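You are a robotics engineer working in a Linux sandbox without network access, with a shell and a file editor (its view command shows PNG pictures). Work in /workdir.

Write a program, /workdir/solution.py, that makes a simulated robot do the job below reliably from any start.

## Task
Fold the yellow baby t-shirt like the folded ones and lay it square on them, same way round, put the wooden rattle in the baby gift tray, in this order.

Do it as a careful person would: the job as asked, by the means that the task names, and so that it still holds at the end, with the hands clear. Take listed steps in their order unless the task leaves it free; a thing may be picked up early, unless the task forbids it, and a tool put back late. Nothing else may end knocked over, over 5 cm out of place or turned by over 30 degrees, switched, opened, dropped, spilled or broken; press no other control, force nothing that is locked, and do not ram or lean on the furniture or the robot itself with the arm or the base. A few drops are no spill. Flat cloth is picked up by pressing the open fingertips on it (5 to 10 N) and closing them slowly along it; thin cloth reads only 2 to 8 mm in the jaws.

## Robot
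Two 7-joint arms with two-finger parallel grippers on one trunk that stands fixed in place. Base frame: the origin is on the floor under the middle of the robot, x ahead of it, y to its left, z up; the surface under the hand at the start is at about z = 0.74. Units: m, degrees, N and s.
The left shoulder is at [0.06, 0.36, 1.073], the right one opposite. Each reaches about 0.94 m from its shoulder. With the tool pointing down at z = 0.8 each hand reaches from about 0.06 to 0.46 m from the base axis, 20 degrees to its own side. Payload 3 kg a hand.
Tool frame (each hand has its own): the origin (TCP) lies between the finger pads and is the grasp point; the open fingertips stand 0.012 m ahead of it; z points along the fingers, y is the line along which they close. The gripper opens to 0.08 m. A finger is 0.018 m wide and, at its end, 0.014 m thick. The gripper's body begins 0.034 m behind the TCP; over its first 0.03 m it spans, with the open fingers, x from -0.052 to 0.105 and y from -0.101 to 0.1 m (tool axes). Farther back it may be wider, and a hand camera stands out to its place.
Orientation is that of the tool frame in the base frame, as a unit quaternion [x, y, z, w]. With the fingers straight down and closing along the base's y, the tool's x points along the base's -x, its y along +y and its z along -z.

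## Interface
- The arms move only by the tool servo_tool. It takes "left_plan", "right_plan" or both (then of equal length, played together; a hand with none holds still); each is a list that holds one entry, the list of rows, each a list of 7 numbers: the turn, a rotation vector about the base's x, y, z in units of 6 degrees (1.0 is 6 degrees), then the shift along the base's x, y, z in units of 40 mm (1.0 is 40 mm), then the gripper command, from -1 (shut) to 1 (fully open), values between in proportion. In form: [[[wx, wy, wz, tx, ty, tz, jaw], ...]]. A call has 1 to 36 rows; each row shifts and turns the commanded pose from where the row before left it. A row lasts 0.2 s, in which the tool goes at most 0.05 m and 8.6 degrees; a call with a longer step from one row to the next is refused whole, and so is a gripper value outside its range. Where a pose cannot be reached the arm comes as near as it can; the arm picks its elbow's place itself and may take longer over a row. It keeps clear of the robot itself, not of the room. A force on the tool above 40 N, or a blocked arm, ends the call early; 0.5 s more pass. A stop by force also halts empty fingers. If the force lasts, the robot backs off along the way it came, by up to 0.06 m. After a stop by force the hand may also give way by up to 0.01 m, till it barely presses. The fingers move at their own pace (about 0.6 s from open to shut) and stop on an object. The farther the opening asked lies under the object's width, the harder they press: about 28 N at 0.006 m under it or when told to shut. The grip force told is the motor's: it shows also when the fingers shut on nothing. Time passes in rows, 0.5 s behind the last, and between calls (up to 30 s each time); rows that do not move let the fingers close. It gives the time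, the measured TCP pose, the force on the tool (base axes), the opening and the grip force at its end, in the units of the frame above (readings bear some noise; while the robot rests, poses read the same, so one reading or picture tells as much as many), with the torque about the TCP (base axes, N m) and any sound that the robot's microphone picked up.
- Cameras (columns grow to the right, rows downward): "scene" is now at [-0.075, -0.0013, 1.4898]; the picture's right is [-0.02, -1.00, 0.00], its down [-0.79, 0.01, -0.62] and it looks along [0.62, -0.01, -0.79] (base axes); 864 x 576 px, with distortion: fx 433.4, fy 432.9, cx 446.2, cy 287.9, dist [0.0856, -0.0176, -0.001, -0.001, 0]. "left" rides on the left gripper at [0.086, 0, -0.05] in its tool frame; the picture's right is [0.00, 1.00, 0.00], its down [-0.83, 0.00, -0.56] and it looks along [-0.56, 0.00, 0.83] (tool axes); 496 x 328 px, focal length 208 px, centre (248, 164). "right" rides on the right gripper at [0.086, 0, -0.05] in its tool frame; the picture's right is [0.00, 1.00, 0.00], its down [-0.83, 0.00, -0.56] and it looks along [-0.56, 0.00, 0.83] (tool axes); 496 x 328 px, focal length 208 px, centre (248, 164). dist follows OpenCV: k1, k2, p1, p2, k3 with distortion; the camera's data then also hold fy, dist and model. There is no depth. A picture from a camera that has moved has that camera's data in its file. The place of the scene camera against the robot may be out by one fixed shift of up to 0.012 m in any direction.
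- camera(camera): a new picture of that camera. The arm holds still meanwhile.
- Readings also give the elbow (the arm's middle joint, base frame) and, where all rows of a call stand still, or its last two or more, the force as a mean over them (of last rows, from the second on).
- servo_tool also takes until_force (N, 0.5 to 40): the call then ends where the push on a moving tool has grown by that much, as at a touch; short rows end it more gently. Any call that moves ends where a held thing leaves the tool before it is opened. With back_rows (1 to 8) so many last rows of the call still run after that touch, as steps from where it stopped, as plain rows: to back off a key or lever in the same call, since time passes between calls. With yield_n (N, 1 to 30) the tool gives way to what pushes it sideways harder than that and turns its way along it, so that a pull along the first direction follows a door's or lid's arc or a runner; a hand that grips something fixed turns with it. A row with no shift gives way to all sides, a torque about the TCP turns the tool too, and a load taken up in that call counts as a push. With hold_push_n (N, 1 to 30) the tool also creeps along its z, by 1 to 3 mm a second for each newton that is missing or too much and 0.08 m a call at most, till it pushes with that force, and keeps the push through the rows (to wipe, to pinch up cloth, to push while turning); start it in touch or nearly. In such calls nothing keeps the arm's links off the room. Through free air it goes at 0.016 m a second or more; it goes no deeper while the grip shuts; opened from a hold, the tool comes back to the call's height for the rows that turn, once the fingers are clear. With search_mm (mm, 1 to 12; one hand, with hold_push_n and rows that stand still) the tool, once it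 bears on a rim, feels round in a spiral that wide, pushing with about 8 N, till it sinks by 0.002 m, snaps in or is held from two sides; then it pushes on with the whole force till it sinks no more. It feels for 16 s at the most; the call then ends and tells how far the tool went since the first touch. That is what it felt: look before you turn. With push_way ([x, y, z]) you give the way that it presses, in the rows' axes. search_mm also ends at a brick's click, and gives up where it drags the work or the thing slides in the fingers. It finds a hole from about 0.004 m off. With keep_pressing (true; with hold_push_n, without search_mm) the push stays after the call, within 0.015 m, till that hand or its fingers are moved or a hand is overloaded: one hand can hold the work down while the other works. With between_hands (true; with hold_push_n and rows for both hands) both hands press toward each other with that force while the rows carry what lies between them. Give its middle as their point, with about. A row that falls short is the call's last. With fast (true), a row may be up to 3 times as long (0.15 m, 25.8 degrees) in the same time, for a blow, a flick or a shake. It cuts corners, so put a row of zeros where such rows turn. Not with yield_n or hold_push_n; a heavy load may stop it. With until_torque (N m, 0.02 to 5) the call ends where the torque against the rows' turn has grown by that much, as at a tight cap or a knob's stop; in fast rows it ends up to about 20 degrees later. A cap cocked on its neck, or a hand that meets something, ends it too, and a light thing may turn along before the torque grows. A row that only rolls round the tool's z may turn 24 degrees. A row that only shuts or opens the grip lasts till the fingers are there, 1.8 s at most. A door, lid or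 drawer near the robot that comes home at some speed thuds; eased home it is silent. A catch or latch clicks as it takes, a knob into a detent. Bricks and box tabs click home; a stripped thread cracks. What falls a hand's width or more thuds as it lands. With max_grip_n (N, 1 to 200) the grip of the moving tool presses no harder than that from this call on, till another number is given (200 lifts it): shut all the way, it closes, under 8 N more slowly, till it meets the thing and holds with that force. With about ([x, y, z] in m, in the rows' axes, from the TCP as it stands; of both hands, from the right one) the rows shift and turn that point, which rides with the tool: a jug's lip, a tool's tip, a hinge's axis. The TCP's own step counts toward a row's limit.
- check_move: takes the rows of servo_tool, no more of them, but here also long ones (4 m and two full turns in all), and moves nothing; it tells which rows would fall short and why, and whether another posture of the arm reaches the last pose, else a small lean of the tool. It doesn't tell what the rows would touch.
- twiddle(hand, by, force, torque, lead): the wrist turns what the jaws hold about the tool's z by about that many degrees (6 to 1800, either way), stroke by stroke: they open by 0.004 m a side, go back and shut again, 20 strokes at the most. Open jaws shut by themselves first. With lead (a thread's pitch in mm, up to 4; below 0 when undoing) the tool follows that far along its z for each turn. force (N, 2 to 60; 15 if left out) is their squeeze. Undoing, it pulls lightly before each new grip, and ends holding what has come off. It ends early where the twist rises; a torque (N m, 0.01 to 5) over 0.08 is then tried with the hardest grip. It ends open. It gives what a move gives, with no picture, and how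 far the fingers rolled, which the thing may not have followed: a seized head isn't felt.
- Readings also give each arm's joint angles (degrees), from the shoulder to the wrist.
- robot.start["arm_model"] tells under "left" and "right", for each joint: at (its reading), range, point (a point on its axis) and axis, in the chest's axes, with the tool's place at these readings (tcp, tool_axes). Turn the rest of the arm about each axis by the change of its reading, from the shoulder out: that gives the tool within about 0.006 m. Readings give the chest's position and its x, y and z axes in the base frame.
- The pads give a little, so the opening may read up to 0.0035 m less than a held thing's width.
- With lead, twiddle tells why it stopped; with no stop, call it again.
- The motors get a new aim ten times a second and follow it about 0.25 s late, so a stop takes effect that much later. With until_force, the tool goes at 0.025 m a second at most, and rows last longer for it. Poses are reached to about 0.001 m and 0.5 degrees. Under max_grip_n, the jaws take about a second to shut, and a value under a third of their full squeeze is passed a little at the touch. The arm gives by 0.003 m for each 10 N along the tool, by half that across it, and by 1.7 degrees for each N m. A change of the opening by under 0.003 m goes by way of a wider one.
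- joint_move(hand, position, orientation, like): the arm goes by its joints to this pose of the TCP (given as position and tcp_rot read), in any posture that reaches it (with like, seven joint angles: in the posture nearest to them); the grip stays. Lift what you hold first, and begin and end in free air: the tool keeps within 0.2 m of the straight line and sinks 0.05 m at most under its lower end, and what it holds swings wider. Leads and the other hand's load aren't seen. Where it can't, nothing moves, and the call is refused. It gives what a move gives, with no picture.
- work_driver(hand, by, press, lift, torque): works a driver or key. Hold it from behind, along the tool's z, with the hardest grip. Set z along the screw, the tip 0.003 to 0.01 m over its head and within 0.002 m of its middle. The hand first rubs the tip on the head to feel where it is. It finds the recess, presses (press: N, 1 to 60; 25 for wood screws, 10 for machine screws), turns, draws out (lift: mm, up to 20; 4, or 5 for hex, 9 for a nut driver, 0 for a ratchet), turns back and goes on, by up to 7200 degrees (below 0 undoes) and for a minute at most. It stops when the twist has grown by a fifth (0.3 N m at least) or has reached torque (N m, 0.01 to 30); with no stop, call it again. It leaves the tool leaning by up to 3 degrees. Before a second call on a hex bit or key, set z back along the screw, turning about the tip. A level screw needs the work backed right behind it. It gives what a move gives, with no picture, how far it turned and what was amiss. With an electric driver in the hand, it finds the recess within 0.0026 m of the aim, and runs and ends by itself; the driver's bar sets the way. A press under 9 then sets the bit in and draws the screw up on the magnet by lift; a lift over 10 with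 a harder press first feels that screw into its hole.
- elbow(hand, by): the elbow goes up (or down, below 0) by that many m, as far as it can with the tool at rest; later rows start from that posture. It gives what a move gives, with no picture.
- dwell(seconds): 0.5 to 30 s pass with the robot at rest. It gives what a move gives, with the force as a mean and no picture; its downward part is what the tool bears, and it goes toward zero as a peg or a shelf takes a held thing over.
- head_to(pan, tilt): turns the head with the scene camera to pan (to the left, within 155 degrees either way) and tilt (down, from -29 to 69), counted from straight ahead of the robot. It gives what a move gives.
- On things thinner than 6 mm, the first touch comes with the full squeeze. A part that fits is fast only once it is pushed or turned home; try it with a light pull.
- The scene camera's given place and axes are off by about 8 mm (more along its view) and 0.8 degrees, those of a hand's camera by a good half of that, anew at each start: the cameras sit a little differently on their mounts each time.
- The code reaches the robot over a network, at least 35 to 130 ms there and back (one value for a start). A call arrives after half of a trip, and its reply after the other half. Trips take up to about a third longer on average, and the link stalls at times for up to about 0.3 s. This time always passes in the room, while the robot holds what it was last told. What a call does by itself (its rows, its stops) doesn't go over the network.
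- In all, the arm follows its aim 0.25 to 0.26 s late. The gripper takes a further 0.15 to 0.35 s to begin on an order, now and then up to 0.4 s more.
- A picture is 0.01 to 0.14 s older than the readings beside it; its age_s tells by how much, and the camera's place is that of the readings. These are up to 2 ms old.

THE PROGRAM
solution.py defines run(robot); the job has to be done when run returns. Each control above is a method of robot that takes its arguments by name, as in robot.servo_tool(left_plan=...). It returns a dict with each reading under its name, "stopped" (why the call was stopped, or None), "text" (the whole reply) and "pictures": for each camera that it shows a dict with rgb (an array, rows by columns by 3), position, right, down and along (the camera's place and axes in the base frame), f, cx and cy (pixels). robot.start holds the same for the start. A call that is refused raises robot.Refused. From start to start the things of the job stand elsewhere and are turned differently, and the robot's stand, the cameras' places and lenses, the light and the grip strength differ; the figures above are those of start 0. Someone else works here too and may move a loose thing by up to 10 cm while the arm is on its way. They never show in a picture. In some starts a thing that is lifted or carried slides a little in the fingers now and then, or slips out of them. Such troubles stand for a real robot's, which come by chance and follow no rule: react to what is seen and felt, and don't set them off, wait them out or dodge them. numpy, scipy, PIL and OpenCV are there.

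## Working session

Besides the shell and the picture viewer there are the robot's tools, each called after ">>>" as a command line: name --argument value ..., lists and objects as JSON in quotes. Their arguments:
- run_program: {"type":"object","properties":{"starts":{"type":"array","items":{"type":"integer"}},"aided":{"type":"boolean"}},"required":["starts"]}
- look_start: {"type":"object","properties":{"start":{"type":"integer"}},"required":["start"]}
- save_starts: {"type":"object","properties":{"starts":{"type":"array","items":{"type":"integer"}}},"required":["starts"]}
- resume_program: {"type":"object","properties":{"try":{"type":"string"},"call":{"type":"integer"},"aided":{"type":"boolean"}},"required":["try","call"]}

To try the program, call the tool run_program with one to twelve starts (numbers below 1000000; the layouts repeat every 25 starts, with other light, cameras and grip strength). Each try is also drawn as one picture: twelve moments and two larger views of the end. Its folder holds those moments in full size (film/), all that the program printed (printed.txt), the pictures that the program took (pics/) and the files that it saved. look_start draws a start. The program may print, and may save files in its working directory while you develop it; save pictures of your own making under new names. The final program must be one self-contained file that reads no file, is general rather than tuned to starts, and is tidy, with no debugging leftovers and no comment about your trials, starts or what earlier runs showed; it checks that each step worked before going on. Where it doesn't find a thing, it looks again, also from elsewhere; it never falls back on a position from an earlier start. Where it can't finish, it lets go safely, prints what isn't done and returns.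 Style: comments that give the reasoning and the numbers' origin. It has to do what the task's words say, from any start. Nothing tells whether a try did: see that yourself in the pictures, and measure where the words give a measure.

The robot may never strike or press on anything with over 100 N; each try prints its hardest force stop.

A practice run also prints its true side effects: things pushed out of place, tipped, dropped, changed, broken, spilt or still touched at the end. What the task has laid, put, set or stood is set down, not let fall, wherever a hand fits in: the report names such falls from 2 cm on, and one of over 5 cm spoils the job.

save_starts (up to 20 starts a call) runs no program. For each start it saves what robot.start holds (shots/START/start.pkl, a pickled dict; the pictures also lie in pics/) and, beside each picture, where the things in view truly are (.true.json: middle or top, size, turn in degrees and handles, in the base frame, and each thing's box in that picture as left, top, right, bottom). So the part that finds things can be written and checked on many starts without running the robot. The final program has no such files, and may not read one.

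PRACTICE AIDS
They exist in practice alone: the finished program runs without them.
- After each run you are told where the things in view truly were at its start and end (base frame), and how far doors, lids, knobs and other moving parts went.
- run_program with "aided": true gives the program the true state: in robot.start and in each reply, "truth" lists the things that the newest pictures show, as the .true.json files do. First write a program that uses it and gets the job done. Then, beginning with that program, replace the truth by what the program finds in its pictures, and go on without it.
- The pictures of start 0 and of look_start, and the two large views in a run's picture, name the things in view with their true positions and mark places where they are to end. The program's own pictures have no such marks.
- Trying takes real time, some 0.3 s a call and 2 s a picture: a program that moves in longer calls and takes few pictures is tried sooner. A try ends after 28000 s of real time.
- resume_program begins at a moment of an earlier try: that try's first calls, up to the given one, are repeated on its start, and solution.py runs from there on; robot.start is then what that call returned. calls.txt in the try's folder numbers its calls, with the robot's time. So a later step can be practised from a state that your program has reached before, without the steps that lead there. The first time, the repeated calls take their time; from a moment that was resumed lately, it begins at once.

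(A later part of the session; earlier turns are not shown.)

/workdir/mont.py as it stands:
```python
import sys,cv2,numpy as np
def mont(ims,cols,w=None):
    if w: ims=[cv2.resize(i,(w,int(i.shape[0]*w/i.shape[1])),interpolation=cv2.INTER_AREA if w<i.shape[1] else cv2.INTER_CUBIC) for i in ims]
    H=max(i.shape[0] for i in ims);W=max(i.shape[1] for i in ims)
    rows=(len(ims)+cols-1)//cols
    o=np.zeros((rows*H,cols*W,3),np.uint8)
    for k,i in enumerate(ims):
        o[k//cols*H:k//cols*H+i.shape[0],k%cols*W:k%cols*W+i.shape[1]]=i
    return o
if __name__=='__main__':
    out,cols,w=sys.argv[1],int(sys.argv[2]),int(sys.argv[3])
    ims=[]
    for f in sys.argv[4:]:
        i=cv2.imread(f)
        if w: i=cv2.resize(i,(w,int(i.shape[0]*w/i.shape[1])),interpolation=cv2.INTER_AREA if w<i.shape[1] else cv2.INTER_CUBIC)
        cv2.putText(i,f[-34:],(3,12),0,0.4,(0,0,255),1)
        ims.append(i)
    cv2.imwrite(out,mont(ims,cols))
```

>>> run_program --starts '[0]' --aided true

```text
start 0: the program ran to its end; ended at 38 s after 26 calls; force stops 0; side effects: none; picture: runs/003_start0/film.png
truly, at the start (base frame, m): yellow baby t-shirt middle [0.489, -0.143, 0.761], its own corners (two of the hem, then the upper outer ends) [[0.415, -0.211, 0.742], [0.467, -0.204, 0.761], [0.567, -0.237, 0.743], [0.467, -0.045, 0.741]], the middle of its top edge [0.569, -0.186, 0.748], 26% lying open; wooden rattle middle [0.734, 0.141, 0.76], turned -70.0 degrees; tray top [0.482, 0.197, 0.745], turned -91.0 degrees; folded baby t-shirt middle [0.537, 0.195, 0.775], turned -90.0 degrees; long lavender rose middle [0.696, 0.368, 0.754], turned 180.0 degrees; folded baby t-shirt middle [0.537, 0.194, 0.755], turned -91.0 degrees; short lavender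 rose middle [0.574, 0.412, 0.754], turned 0.0 degrees; long lavender rose middle [0.696, 0.457, 0.754], turned 180.0 degrees; baby gift tray middle [0.482, 0.197, 0.751], turned -91.0 degrees; handle peg middle [0.565, -0.531, 0.771], turned -90.0 degrees; short lavender rose middle [0.574, 0.502, 0.754], turned 0.0 degrees; peg block middle [0.565, -0.555, 0.757], turned -90.0 degrees; handle peg middle [0.565, -0.579, 0.771], turned -90.0 degrees; short divider middle [0.675, -0.555, 0.768], turned 0.0 degrees; long divider middle [0.75, -0.519, 0.768], turned 0.0 degrees; short lavender rose middle [0.575, 0.562, 0.754], turned 0.0 degrees
truly, at the end (base frame, m): yellow baby t-shirt middle [0.489, -0.143, 0.761], its own corners (two of the hem, then the upper outer ends) [[0.415, -0.211, 0.742], [0.467, -0.204, 0.761], [0.567, -0.237, 0.743], [0.467, -0.045, 0.741]], the middle of its top edge [0.569, -0.186, 0.748], 26% lying open; wooden rattle middle [0.734, 0.141, 0.76], turned -70.0 degrees; tray top [0.482, 0.197, 0.745], turned -91.0 degrees; long lavender rose middle [0.696, 0.368, 0.754], turned 180.0 degrees; long lavender rose middle [0.696, 0.457, 0.754], turned 180.0 degrees; handle peg middle [0.565, -0.531, 0.771], turned -90.0 degrees; handle peg middle [0.565, -0.579, 0.771], turned -90.0 degrees; peg block middle [0.565, -0.555, 0.757], turned -90.0 degrees; folded baby t-shirt middle [0.537, 0.195, 0.775], turned -90.0 degrees; short lavender rose middle [0.574, 0.412, 0.754], turned 0.0 degrees; folded baby t-shirt middle [0.537, 0.194, 0.755], turned -91.0 degrees; baby gift tray middle [0.482, 0.197, 0.751], turned -91.0 degrees; short lavender rose middle [0.574, 0.502, 0.754], turned 0.0 degrees; short divider middle [0.675, -0.555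, 0.768], turned 0.0 degrees; short lavender rose middle [0.575, 0.562, 0.754], turned 0.0 degrees
.567, -0.237, 0.743], [0.467, -0.045, 0.741]], 'neck': [0.569, -0.186, 0.748], 'lies_open': 0.26, 'top_z': 0.802}
[ 0.4759 -0.1203  0.8755] t 17.6 | l [0.4477, 0.404, 1.1016] F[-0.2, 1.1, 0.0] w0.08 g0.1 | r [0.4758, -0.1197, 0.8779] F[-0.6, 0.5, 0.2] w0.0801 g0.1
[23.5, 8.2, 6.4, 141.5, -2.8, 30.1, 92.4]
  T None {'centre': [0.489, -0.143, 0.761], 'own_corners': [[0.415, -0.211, 0.742], [0.467, -0.204, 0.761], [0.567, -0.237, 0.743], [0.467, -0.045, 0.741]], 'neck': [0.569, -0.186, 0.748], 'lies_open': 0.26, 'top_z': 0.802}
[ 0.498  -0.1184  0.8755] t 20.2 | l [0.4477, 0.4041, 1.1016] F[0.7, 0.0, 0.4] w0.08 g0.0 | r [0.4981, -0.1188, 0.8749] F[0.3, -1.0, 0.0] w0.0801 g0.0
[85.0, 19.6, -54.0, 136.5, 28.7, 34.7, 118.4]
  T None {'centre': [0.489, -0.143, 0.761], 'own_corners': [[0.415, -0.211, 0.742], [0.467, -0.204, 0.761], [0.567, -0.237, 0.743], [0.467, -0.045, 0.741]], 'neck': [0.569, -0.186, 0.748], 'lies_open': 0.26, 'top_z': 0.802}
[ 0.5117 -0.1299  0.8755] t 22.3 | l [0.4477, 0.4041, 1.1016] F[0.1, 0.3, -0.2] w0.08 g0.0 | r [0.508, -0.1249, 0.8746] F[-0.9, -0.8, 0.0] w0.0801 g0.1
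[108.4, 87.4, -90.4, 129.3, 87.8, 89.0, 118.7]
  T None {'centre': [0.489, -0.143, 0.761], 'own_corners': [[0.415, -0.211, 0.742], [0.467, -0.204, 0.761], [0.567, -0.237, 0.743], [0.467, -0.045, 0.741]], 'neck': [0.569, -0.186, 0.748], 'lies_open': 0.26, 'top_z': 0.802}
[0.5799 0.195  0.8904] t 29.4 | l [0.5822, 0.1906, 0.8905] F[-0.3, -0.4, 0.3] w0.08 g0.0 | r [0.4488, -0.4027, 1.0995] F[-0.1, 0.9, 0.1] w0.0801 g0.0
  T None {'centre': [0.489, -0.143, 0.761], 'own_corners': [[0.415, -0.211, 0.742], [0.467, -0.204, 0.761], [0.567, -0.237, 0.743], [0.467, -0.045, 0.741]], 'neck': [0.569, -0.186, 0.748], 'lies_open': 0.26, 'top_z': 0.802}
[0.4911 0.195  0.8892] t 31.5 | l [0.4904, 0.1956, 0.8873] F[0.3, -0.1, 1.0] w0.08 g0.0 | r [0.4492, -0.4027, 1.0993] F[0.5, 0.7, -0.2] w0.0801 g0.2
  T None {'centre': [0.489, -0.143, 0.761], 'own_corners': [[0.415, -0.211, 0.742], [0.467, -0.204, 0.761], [0.567, -0.237, 0.743], [0.467, -0.045, 0.741]], 'neck': [0.569, -0.186, 0.748], 'lies_open': 0.26, 'top_z': 0.802}
[0.529  0.2402 0.8892] t 34.6 | l [0.5304, 0.2404, 0.8897] F[0.1, 0.7, 0.2] w0.08 g0.0 | r [0.4491, -0.4027, 1.0993] F[0.7, 0.6, -0.3] w0.0801 g0.1
  T None {'centre': [0.489, -0.143, 0.761], 'own_corners': [[0.415, -0.211, 0.742], [0.467, -0.204, 0.761], [0.567, -0.237, 0.743], [0.467, -0.045, 0.741]], 'neck': [0.569, -0.186, 0.748], 'lies_open': 0.26, 'top_z': 0.802}
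taken
```

```bash
cd /workdir; ls -R runs | head -80
```

```text
runs:
003_start0

runs/003_start0:
calls.txt
film
film.png
pics
printed.txt
solution.py

runs/003_start0/film:
00_0s.png
01_5s.png
02_5s.png
03_12s.png
04_18s.png
05_18s.png
06_27s.png
07_27s.png
08_35s.png
09_38s.png
10_38s.png
11_38s.png

runs/003_start0/pics:
000_left.json
000_left.png
000_right.json
000_right.png
000_scene.json
000_scene.png
003_right.json
003_right.png
006_right.json
006_right.png
008_right.json
008_right.png
010_right.json
010_right.png
013_right.json
013_right.png
016_right.json
016_right.png
018_right.json
018_right.png
020_right.json
020_right.png
024_left.json
024_left.png
026_left.json
026_left.png
029_left.json
029_left.png
031_scene.json
031_scene.png
```

```bash
cd /workdir; head -50 runs/003_start0/printed.txt | cut -c1-250; head -12 runs/003_start0/calls.txt | cut -c1-200; python3 mont.py v/a.jpg 2 992 runs/003_start0/pics/0{03,06,08,10}_right.png;  python3 mont.py v/b.jpg 2 992 runs/003_start0/pics/0{13,16,18,20}_right.png; python3 mont.py v/c.jpg 2 900 runs/003_start0/pics/02*_left.png runs/003_start0/pics/031_scene.png
```

```text
<class 'list'> [{'name': 'yellow baby t-shirt', 'centre': [0.489, -0.143, 0.761], 'corners': [[0.578, -0.236, 0.744], [0.529, -0.071, 0.767], [0.455, -0.043, 0.75], [0.402, -0.218, 0.754]], 'top_z': 0.802, 'own_corners': [[0.415, -0.211, 0.742], [0.4
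time: 1.6
left_position: [0.4474, 0.4037, 1.1019]
left_tcp_rot: [0.001, 1.0, -0.001, 0.002]
left_wrist_force: [-0.3, -0.3, 0.0]
left_ft_torque: [0.01, 0.04, 0.05]
left_grip_width: 0.08
left_grasp_force: 0.0
left_joint angles: [-1.2, -29.5, -4.7, 143.3, -2.4, 66.0, -4.5]
left_elbow: [-0.0223, 0.3647, 1.3882]
right_position: [0.5642, -0.2494, 0.9913]
right_tcp_rot: [0.0, 1.0, 0.0, 0.0]
right_wrist_force: [0.6, 0.0, 0.7]
right_ft_torque: [0.02, 0.04, -0.01]
right_grip_width: 0.0801
right_grasp_force: 0.1
right_joint angles: [7.1, 0.3, 5.3, 130.7, 0.0, 49.0, 12.5]
right_elbow: [0.1432, -0.3423, 1.3889]
left joints allow a turn about the tool's z of: [260.0, -180.0]
chest position: [0.0003, -0.0001, 1.073]
chest axes: [[1.0, 0.0, -0.0003], [0.0, 1.0, 0.0001], [0.0003, -0.0001, 1.0]]
head pan, tilt: [-0.9, 51.9] dict_keys([]) 0.7255563735961914
[ 0.5318 -0.143   0.8904] t 3.2 | l [0.4474, 0.4035, 1.1023] F[-0.7, -0.3, 0.5] w0.08 g0.1 | r [0.53, -0.1442, 0.8926] F[0.3, -0.2, 0.0] w0.0801 g0.0
[11.6, 27.2, 9.9, 107.1, 7.4, 78.0, 18.3]
  T None {'centre': [0.489, -0.143, 0.761], 'own_corners': [[0.415, -0.211, 0.742], [0.467, -0.204, 0.761], [0.567, -0.237, 0.743], [0.467, -0.045, 0.741]], 'neck': [0.569, -0.186, 0.748], 'lies_open': 0.26, 'top_z': 0.802}
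[ 0.4628 -0.143   0.8755] t 5.0 | l [0.4475, 0.4039, 1.1016] F[1.0, 0.1, -0.3] w0.08 g0.0 | r [0.4639, -0.1426, 0.8742] F[0.2, -0.7, -0.3] w0.0801 g0.0
[17.5, 5.9, 10.5, 145.6, -1.8, 28.4, 29.1]
  T None {'centre': [0.489, -0.143, 0.761], 'own_corners': [[0.415, -0.211, 0.742], [0.467, -0.204, 0.761], [0.567, -0.237, 0.743], [0.467, -0.045, 0.741]], 'neck': [0.569, -0.186, 0.748], 'lies_open': 0.26, 'top_z': 0.802}
[ 0.532  -0.143   0.8305] t 6.8 | l [0.4475, 0.404, 1.1017] F[-0.5, 0.0, 0.9] w0.08 g0.0 | r [0.5333, -0.1427, 0.8313] F[0.3, 0.4, 0.7] w0.0801 g0.0
[11.7, 34.2, 9.9, 106.1, 6.6, 72.5, 17.7]
  T None {'centre': [0.489, -0.143, 0.761], 'own_corners': [[0.415, -0.211, 0.742], [0.467, -0.204, 0.761], [0.567, -0.237, 0.743], [0.467, -0.045, 0.741]], 'neck': [0.569, -0.186, 0.748], 'lies_open': 0.26, 'top_z': 0.802}
[ 0.4759 -0.1657  0.8755] t 9.6 | l [0.4477, 0.4039, 1.1016] F[-0.6, 0.3, -0.3] w0.08 g0.1 | r [0.4756, -0.1655, 0.8735] F[-0.1, 0.2, 0.3] w0.0801 g0.1
[7.3, 6.3, 17.2, 145.5, -3.6, 28.5, -32.2]
  T None {'centre': [0.489, -0.143, 0.761], 'own_corners': [[0.415, -0.211, 0.742], [0.467, -0.204, 0.761], [0.567, -0.237, 0.743], [0.467, -0.045, 0.741]], 'neck': [0.569, -0.186, 0.748], 'lies_open': 0.26, 'top_z': 0.802}
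[ 0.498  -0.1676  0.8755] t 11.9 | l [0.4476, 0.404, 1.1017] F[0.2, 0.7, 0.1] w0.08 g0.0 | r [0.4972, -0.1671, 0.8756] F[0.1, -0.3, 0.9] w0.0801 g0.0
[2.3, 8.7, 20.8, 141.9, -6.5, 30.0, -81.5]
  T None {'centre': [0.489, -0.143, 0.761], 'own_corners': [[0.415, -0.211, 0.742], [0.467, -0.204, 0.761], [0.567, -0.237, 0.743], [0.467, -0.045, 0.741]], 'neck': [0.569, -0.186, 0.748], 'lies_open': 0.26, 'top_z': 0.802}
[ 0.4759 -0.1203  0.8755] t 17.6 | l [0.4477, 0.404, 1.1016] F[-0.2, 1.1, 0.0] w0.08 g0.1 | r [0.4758, -0.1197, 0.8779] F[-0.6, 0.5, 0.2] w0.0801 g0.1
[23.5, 8.2, 6.4, 141.5, -2.8, 30.1, 92.4]
  T None {'centre': [0.489, -0.143, 0.761], 'own_corners': [[0.415, -0.211, 0.742], [0.467, -0.204, 0.761], [0.567, -0.237, 0.743], [0.467, -0.045, 0.741]], 'neck': [0.569, -0.186, 0.748], 'lies_open': 0.26, 'top_z': 0.802}
[ 0.498  -0.1184  0.8755] t 20.2 | l [0.4477, 0.4041, 1.1016] F[0.7, 0.0, 0.4] w0.08 g0.0 | r [0.4981, -0.1188, 0.8749] F[0.3, -1.0, 0.0] w0.0801 g0.0
[85.0, 19.6, -54.0, 136.5, 28.7, 34.7, 118.4]
  T None {'centre': [0.489, -0.143, 0.761], 'own_corners': [[0.415, -0.211, 0.742], [0.467, -0.204, 0.761], [0.567, -0.237, 0.743], [0.467, -0.045, 0.741]], 'neck': [0.569, -0.186, 0.748], 'lies_open': 0.26, 'top_z': 0.802}
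[ 0.5117 -0.1299  0.8755] t 22.3 | l [0.4477, 0.4041, 1.1016] F[0.1, 0.3, -0.2] w0.08 g0.0 | r [0.508, -0.1249, 0.8746] F[-0.9, -0.8, 0.0] w0.0801 g0.1
[108.4, 87.4, -90.4, 129.3, 87.8, 89.0, 118.7]
  T None {'centre': [0.489, -0.143, 0.761], 'own_corners': [[0.415, -0.211, 0.742], [0.467, -0.204, 0.761], [0.567, -0.237, 0.743], [0.467, -0.045, 0.741]], 'neck': [0.569, -0.186, 0.748], 'lies_open': 0.26, 'top_z': 0.802}
[0.5799 0.195  0.8904] t 29.4 | l [0.5822, 0.1906, 0.8905] F[-0.3, -0.4, 0.3] w0.08 g0.0 | r [0.4488, -0.4027, 1.0995] F[-0.1, 0.9, 0.1] w0.0801 g0.0
  T None {'centre': [0.489, -0.143, 0.761], 'own_corners': [[0.415, -0.211, 0.742], [0.467, -0.204, 0.761], [0.567, -0.237, 0.743], [0.467, -0.045, 0.741]], 'neck': [0.569, -0.186, 0.748], 'lies_open': 0.26, 'top_z': 0.802}
[0.4911 0.195  0.8892] t 31.5 | l [0.4904, 0.1956, 0.8873] F[0.3, -0.1, 1.0] w0.08 g0.0 | r [0.4492, -0.4027, 1.0993] F[0.5, 0.7, -0.2] w0.0801 g0.2
  T None {'centre': [0.489, -0.143, 0.761], 'own_corners': [[0.415, -0.211, 0.742], [0.467, -0.204, 0.761], [0.567, -0.237, 0.743], [0.467, -0.045, 0.741]], 'neck': [0.569, -0.186, 0.748], 'lies_open': 0.26, 'top_z': 0.802}
1 1.6 s servo_tool
2 3.2 s servo_tool
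3 3.3 s camera
4 5.0 s servo_tool
5 5.2 s camera
6 6.8 s servo_tool
7 6.9 s camera
8 9.6 s servo_tool
9 9.7 s camera
10 11.9 s servo_tool
11 12.0 s camera
12 17.6 s servo_tool
```

View /workdir/v/a.jpg

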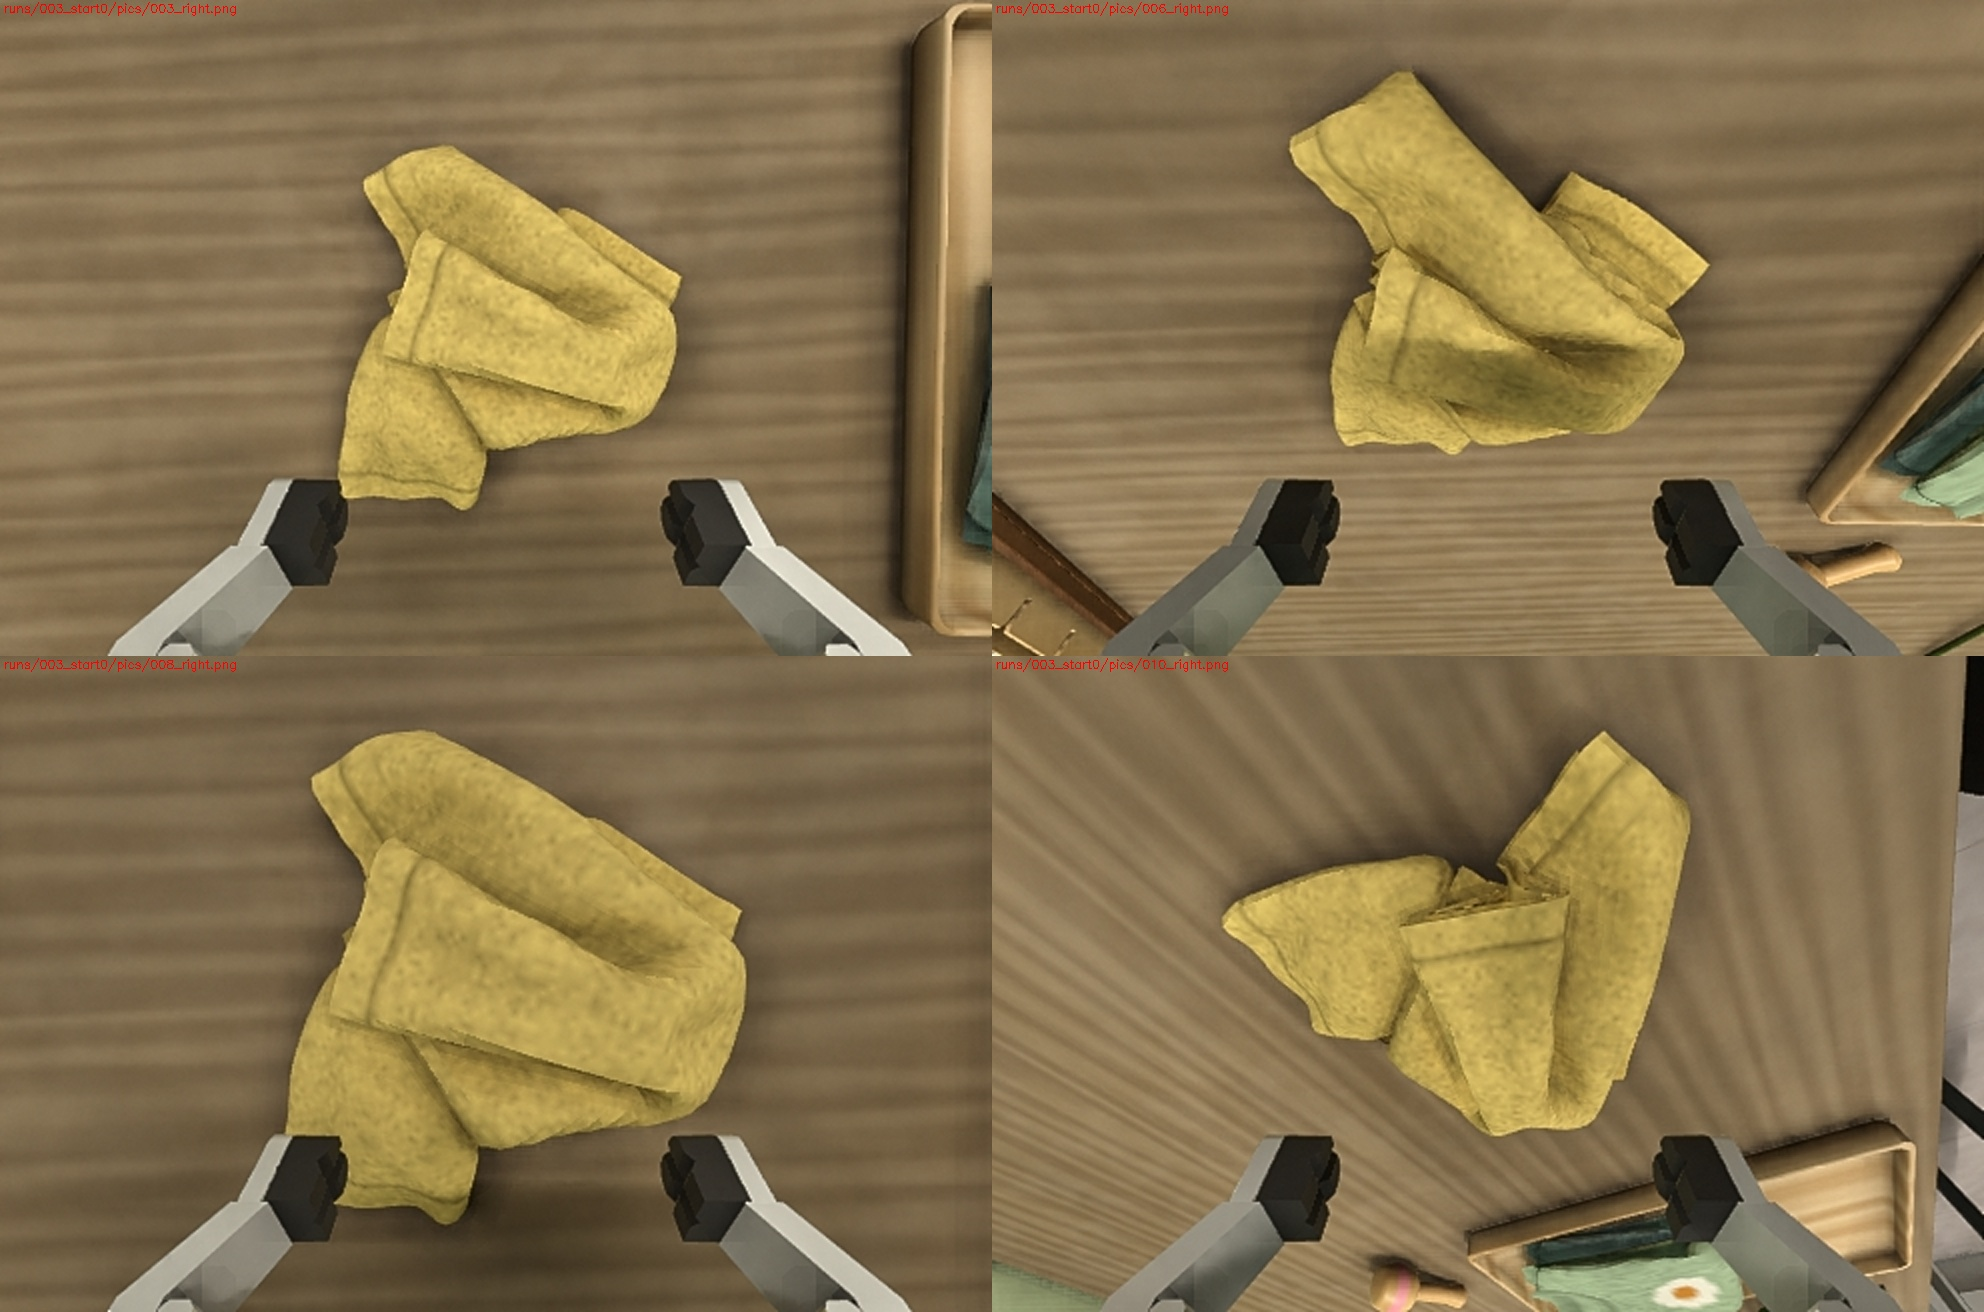

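View /workdir/v/b.jpg

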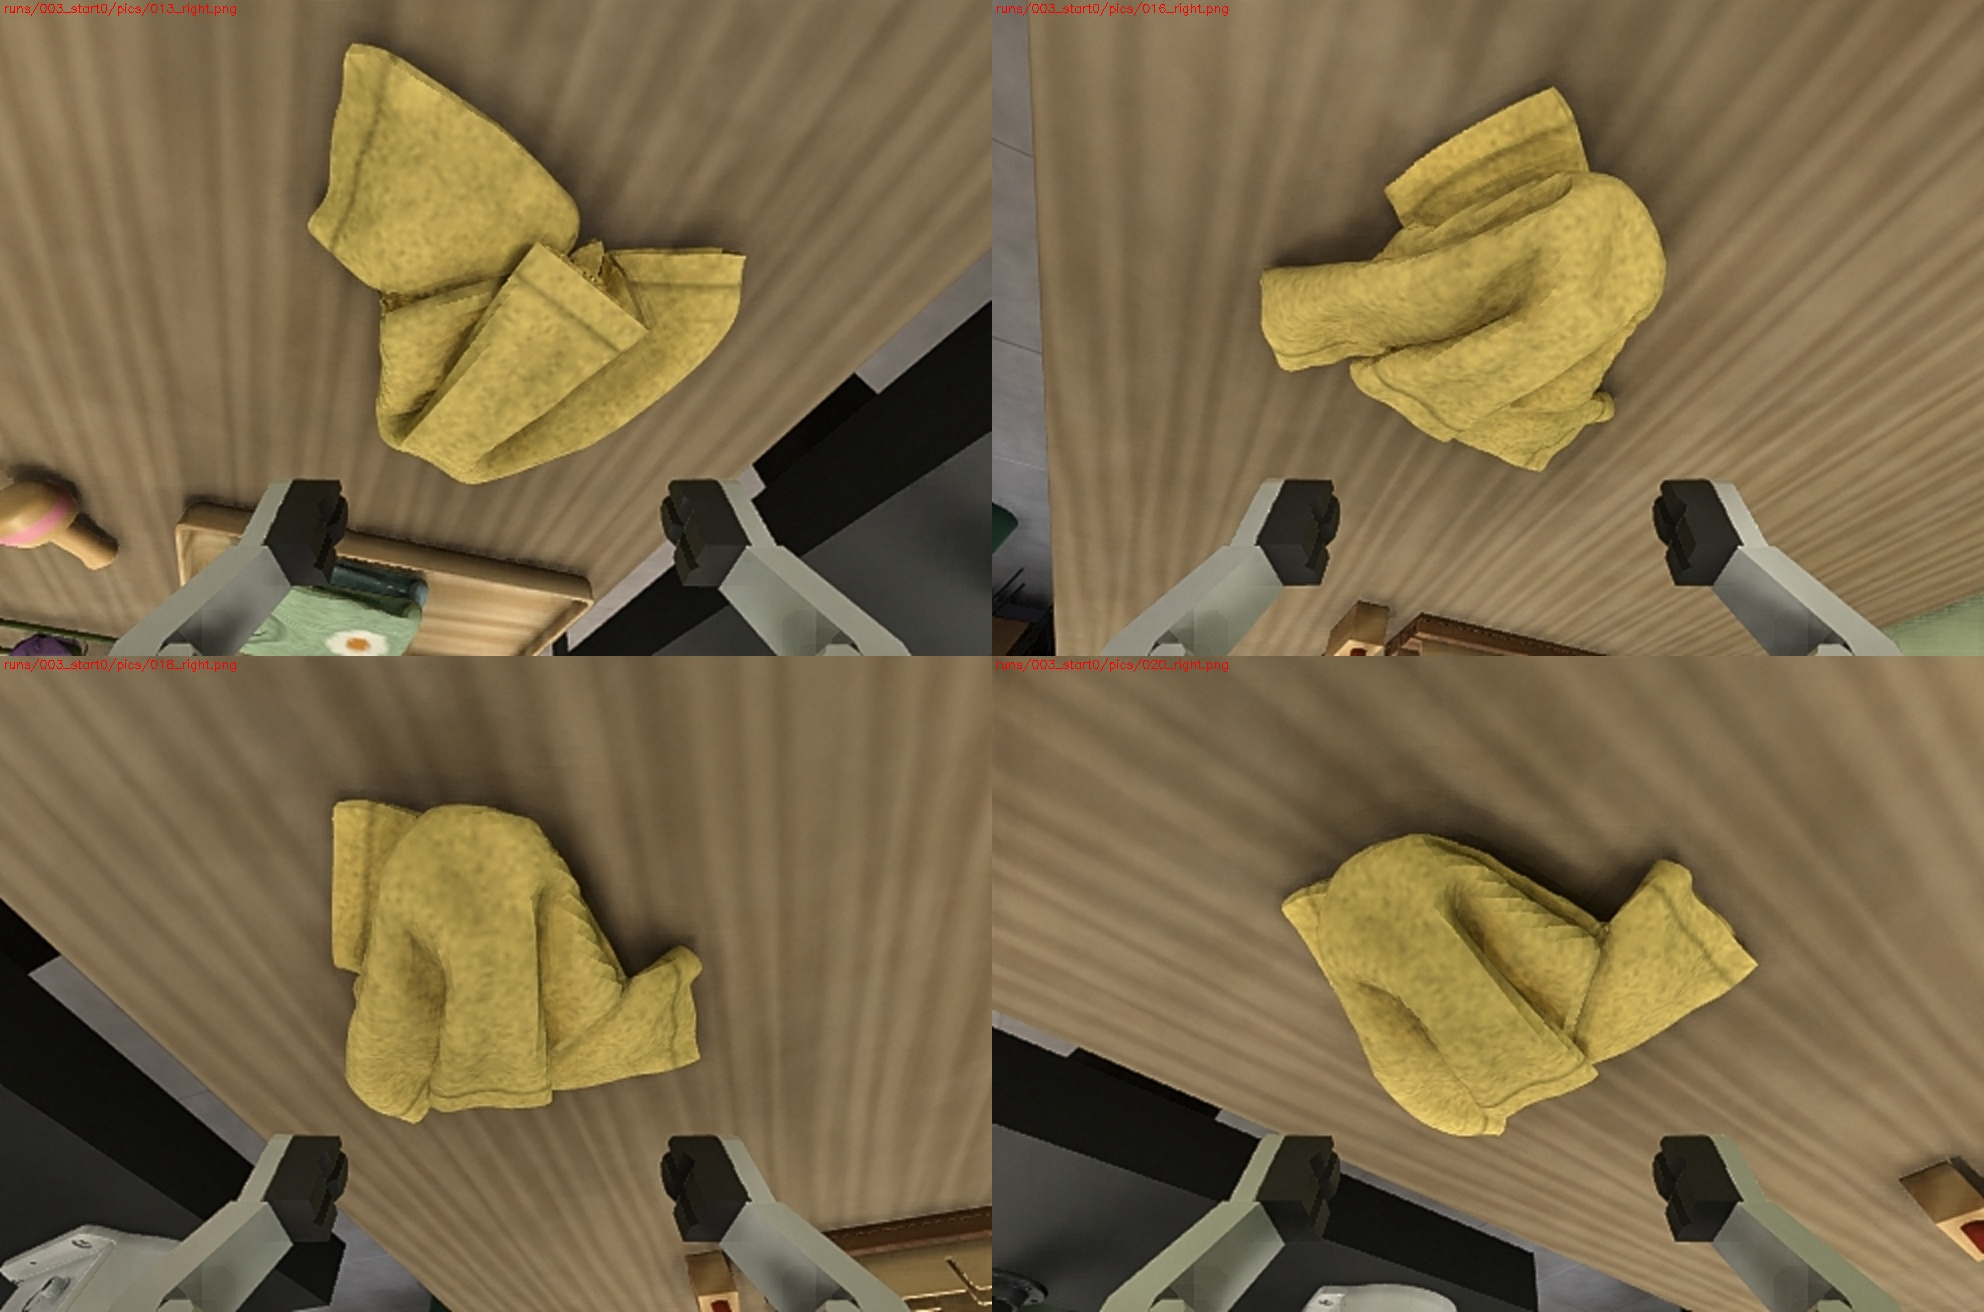

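View /workdir/v/c.jpg

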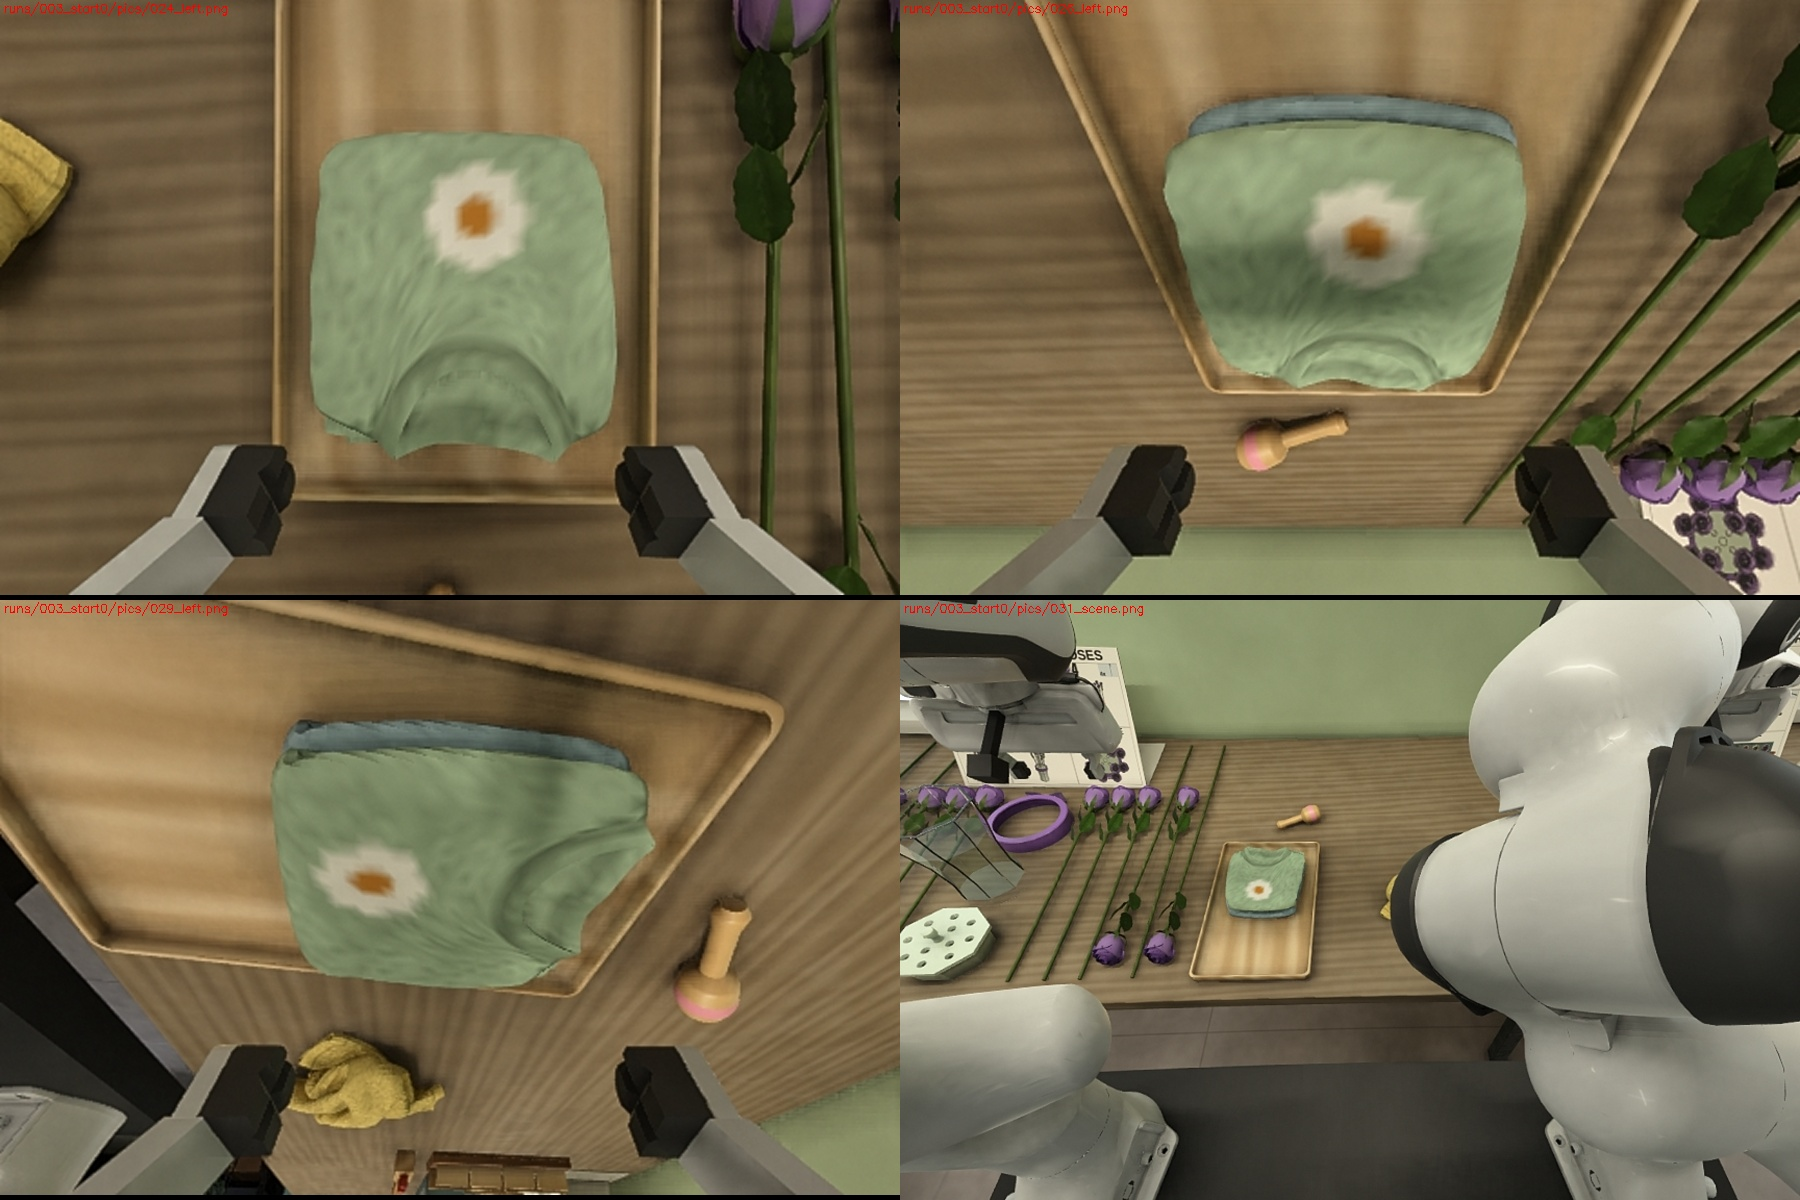

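```bash
cd /workdir; cat > viz.py <<'E'
import json,cv2,numpy as np,glob
from mont import mont
def load(f):
    c=json.load(open(f[:-4]+'.json'))
    for k in('position','right','down','along','dist'):
        if k in c: c[k]=np.array(c[k],float)
    c['rgb']=cv2.imread(f)[:,:,::-1].copy(); return c
def proj(c,P):
    d=np.asarray(P,float)-c['position']; z=d@c['along']
    x=d@c['right']/z; y=d@c['down']/z
    if 'dist' in c:
        k1,k2,p1,p2,k3=c['dist']; r=x*x+y*y; g=1+r*(k1+r*(k2+r*k3))
        x,y=x*g+2*p1*x*y+p2*(r+2*x*x),y*g+p1*(r+2*y*y)+2*p2*x*y
    return np.stack([c['cx']+c['f']*x,c['cy']+c.get('fy',c['f'])*y],-1)
def ortho(c,cen,half,z,res=0.0005,grid=0.05,pts=()):
    hx,hy=(half,half) if np.isscalar(half) else half
    xs=cen[0]+hx-np.arange(int(2*hx/res))*res; ys=cen[1]+hy-np.arange(int(2*hy/res))*res
    X,Y=np.meshgrid(xs,ys,indexing='ij'); uv=proj(c,np.stack([X,Y,X*0+z],-1)).astype(np.float32)
    im=cv2.remap(c['rgb'],uv[...,0],uv[...,1],cv2.INTER_CUBIC)[:,:,::-1].copy()
    px=lambda p:(int((ys[0]-p[1])/res),int((xs[0]-p[0])/res))
    if grid:
        gx=np.arange(np.ceil(xs[-1]/grid),xs[0]/grid)*grid; gy=np.arange(np.ceil(ys[-1]/grid),ys[0]/grid)*grid
        for x in gx:
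            cv2.putText(im,'%.2f'%x,(0,px((x,0))[1]+4),0,0.4,(255,255,255),1)
            for y in gy: cv2.drawMarker(im,px((x,y)),(255,255,255),0,5,1)
        for y in gy: cv2.putText(im,'%.2f'%y,(px((0,y))[0]-16,im.shape[0]-3),0,0.4,(255,255,255),1)
    for i,p in enumerate(pts):
        p=np.array(p,float)
        if len(p)==3: p=c['position']+(p-c['position'])*(z-c['position'][2])/(p[2]-c['position'][2])
        cv2.circle(im,px(p),3,(0,0,255),-1); cv2.putText(im,str(i),px(p),0,0.6,(255,0,0),2)
    return im
E
python3 -c "
from viz import *
P=[[0.415, -0.211, 0.742], [0.467, -0.204, 0.761], [0.567, -0.237, 0.743], [0.467, -0.045, 0.741],[0.569, -0.186, 0.748]]
ims=[ortho(load(f'runs/003_start0/pics/{n}_right.png'),(0.49,-0.15),0.125,0.755,0.0004,0.02,P) for n in('003','006','010','013','016','020')]
cv2.imwrite('v/a.jpg',mont(ims,3))
import glob
for f in sorted(glob.glob('shots/*/pics/000_scene.json')): print(open(f).read())
for f in sorted(glob.glob('shots/*/pics/000_right.json'))[:4]: print(open(f).read())
"
```

```text
{"position": [-0.075, -0.0013, 1.4898], "right": [-0.016, -0.9999, 0.0], "down": [-0.7873, 0.0126, -0.6164], "along": [0.6163, -0.0098, -0.7874], "f": 433.4, "cx": 446.2, "cy": 287.9, "fy": 432.9, "dist": [0.0856, -0.0176, -0.001, -0.001, 0], "model": "radial", "age_s": 0.044}
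{"position": [-0.0697, 0.0123, 1.498], "right": [0.1279, -0.9918, 0.0], "down": [-0.7241, -0.0934, -0.6834], "along": [0.6778, 0.0874, -0.7301], "f": 384.0, "cx": 446.2, "cy": 287.9, "fy": 383.5, "dist": [0.0856, -0.0176, -0.001, -0.001, 0], "model": "radial", "age_s": 0.035}
{"position": [-0.0768, -0.013, 1.4888], "right": [-0.1468, -0.9892, 0.0], "down": [-0.786, 0.1166, -0.6071], "along": [0.6005, -0.0891, -0.7947], "f": 324.2, "cx": 446.2, "cy": 287.9, "fy": 323.8, "dist": [0.0856, -0.0176, -0.001, -0.001, 0], "model": "radial", "age_s": 0.034}
{"position": [-0.0739, -0.0058, 1.4913], "right": [-0.0651, -0.9979, 0.0], "down": [-0.7752, 0.0506, -0.6297], "along": [0.6284, -0.041, -0.7768], "f": 310.7, "cx": 446.2, "cy": 287.9, "fy": 310.3, "dist": [0.0856, -0.0176, -0.001, -0.001, 0], "model": "radial", "age_s": 0.098}
{"position": [-0.0747, -0.0021, 1.4902], "right": [-0.0227, -0.9997, 0.0], "down": [-0.7853, 0.0179, -0.6188], "along": [0.6186, -0.0141, -0.7855], "f": 408.6, "cx": 446.2, "cy": 287.9, "fy": 408.1, "dist": [0.0856, -0.0176, -0.001, -0.001, 0], "model": "radial", "age_s": 0.024}
{"position": [-0.0791, -0.0101, 1.4857], "right": [-0.1185, -0.993, 0.0], "down": [-0.8102, 0.0967, -0.5782], "along": [0.5741, -0.0685, -0.8159], "f": 416.0, "cx": 446.2, "cy": 287.9, "fy": 415.4, "dist": [0.0856, -0.0176, -0.001, -0.001, 0], "model": "radial", "age_s": 0.115}
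{"position": [-0.0772, -0.0124, 1.4882], "right": [-0.1413, -0.99, 0.0], "down": [-0.7907, 0.1129, -0.6017], "along": [0.5956, -0.085, -0.7987], "f": 386.4, "cx": 446.2, "cy": 287.9, "fy": 385.9, "dist": [0.0856, -0.0176, -0.001, -0.001, 0], "model": "radial", "age_s": 0.034}
{"position": [-0.0806, 0.0337, 1.491], "right": [0.3745, -0.9272, 0.0], "down": [-0.7227, -0.2918, -0.6266], "along": [0.581, 0.2346, -0.7794], "f": 373.6, "cx": 446.2, "cy": 287.9, "fy": 373.1, "dist": [0.0856, -0.0176, -0.001, -0.001, 0], "model": "radial", "age_s": 0.04}
{"position": [-0.0739, 0.0076, 1.4916], "right": [0.0841, -0.9965, 0.0], "down": [-0.7723, -0.0652, -0.6319], "along": [0.6297, 0.0531, -0.775], "f": 373.1, "cx": 446.2, "cy": 287.9, "fy": 372.7, "dist": [0.0856, -0.0176, -0.001, -0.001, 0], "model": "radial", "age_s": 0.026}
{"position": [-0.0744, 0.0164, 1.4924], "right": [0.1794, -0.9838, 0.0], "down": [-0.7571, -0.1381, -0.6385], "along": [0.6282, 0.1145, -0.7696], "f": 408.1, "cx": 446.2, "cy": 287.9, "fy": 407.6, "dist": [0.0856, -0.0176, -0.001, -0.001, 0], "model": "radial", "age_s": 0.052}
{"position": [-0.0732, 0.0009, 1.492], "right": [0.0089, -1.0, 0.0], "down": [-0.7722, -0.0069, -0.6354], "along": [0.6354, 0.0057, -0.7722], "f": 386.0, "cx": 446.2, "cy": 287.9, "fy": 385.5, "dist": [0.0856, -0.0176, -0.001, -0.001, 0], "model": "radial", "age_s": 0.029}
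{"position": [-0.0745, -0.001, 1.4904], "right": [-0.0105, -0.9999, 0.0], "down": [-0.7833, 0.0082, -0.6216], "along": [0.6216, -0.0065, -0.7833], "f": 383.9, "cx": 446.2, "cy": 287.9, "fy": 383.4, "dist": [0.0856, -0.0176, -0.001, -0.001, 0], "model": "radial", "age_s": 0.036}
{"position": [-0.075, -0.0098, 1.4905], "right": [-0.1101, -0.9939, 0.0], "down": [-0.7783, 0.0862, -0.622], "along": [0.6182, -0.0685, -0.783], "f": 438.6, "cx": 446.2, "cy": 287.9, "fy": 438.0, "dist": [0.0856, -0.0176, -0.001, -0.001, 0], "model": "radial", "age_s": 0.029}
{"position": [-0.0791, 0.0254, 1.4893], "right": [0.2864, -0.9581, 0.0], "down": [-0.7577, -0.2265, -0.612], "along": [0.5864, 0.1753, -0.7909], "f": 347.2, "cx": 446.2, "cy": 287.9, "fy": 346.7, "dist": [0.0856, -0.0176, -0.001, -0.001, 0], "model": "radial", "age_s": 0.03}
{"position": [-0.0754, 0.0033, 1.4894], "right": [0.0365, -0.9993, 0.0], "down": [-0.7904, -0.0288, -0.612], "along": [0.6116, 0.0223, -0.7909], "f": 393.1, "cx": 446.2, "cy": 287.9, "fy": 392.6, "dist": [0.0856, -0.0176, -0.001, -0.001, 0], "model": "radial", "age_s": 0.045}
{"position": [0.4786, -0.2493, 1.0422], "right": [0.0018, 1.0, 0.0012], "down": [0.8277, -0.0022, 0.5611], "along": [0.5611, -0.0, -0.8277], "f": 208.0, "cx": 248.0, "cy": 164.0, "age_s": 0.03}
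{"position": [0.4109, -0.185, 1.0938], "right": [0.0, 1.0, 0.0], "down": [0.827, -0.0001, 0.5622], "along": [0.5622, 0.0, -0.827], "f": 208.0, "cx": 248.0, "cy": 164.0, "age_s": 0.031}
{"position": [0.4521, -0.2316, 1.1284], "right": [-0.0001, 1.0, 0.001], "down": [0.8268, -0.0004, 0.5624], "along": [0.5624, 0.0009, -0.8268], "f": 208.0, "cx": 248.0, "cy": 164.0, "age_s": 0.026}
{"position": [0.4697, -0.3669, 1.1197], "right": [0.0015, 1.0, 0.0006], "down": [0.8272, -0.0016, 0.5621], "along": [0.5621, -0.0004, -0.8272], "f": 208.0, "cx": 248.0, "cy": 164.0, "age_s": 0.117}
```

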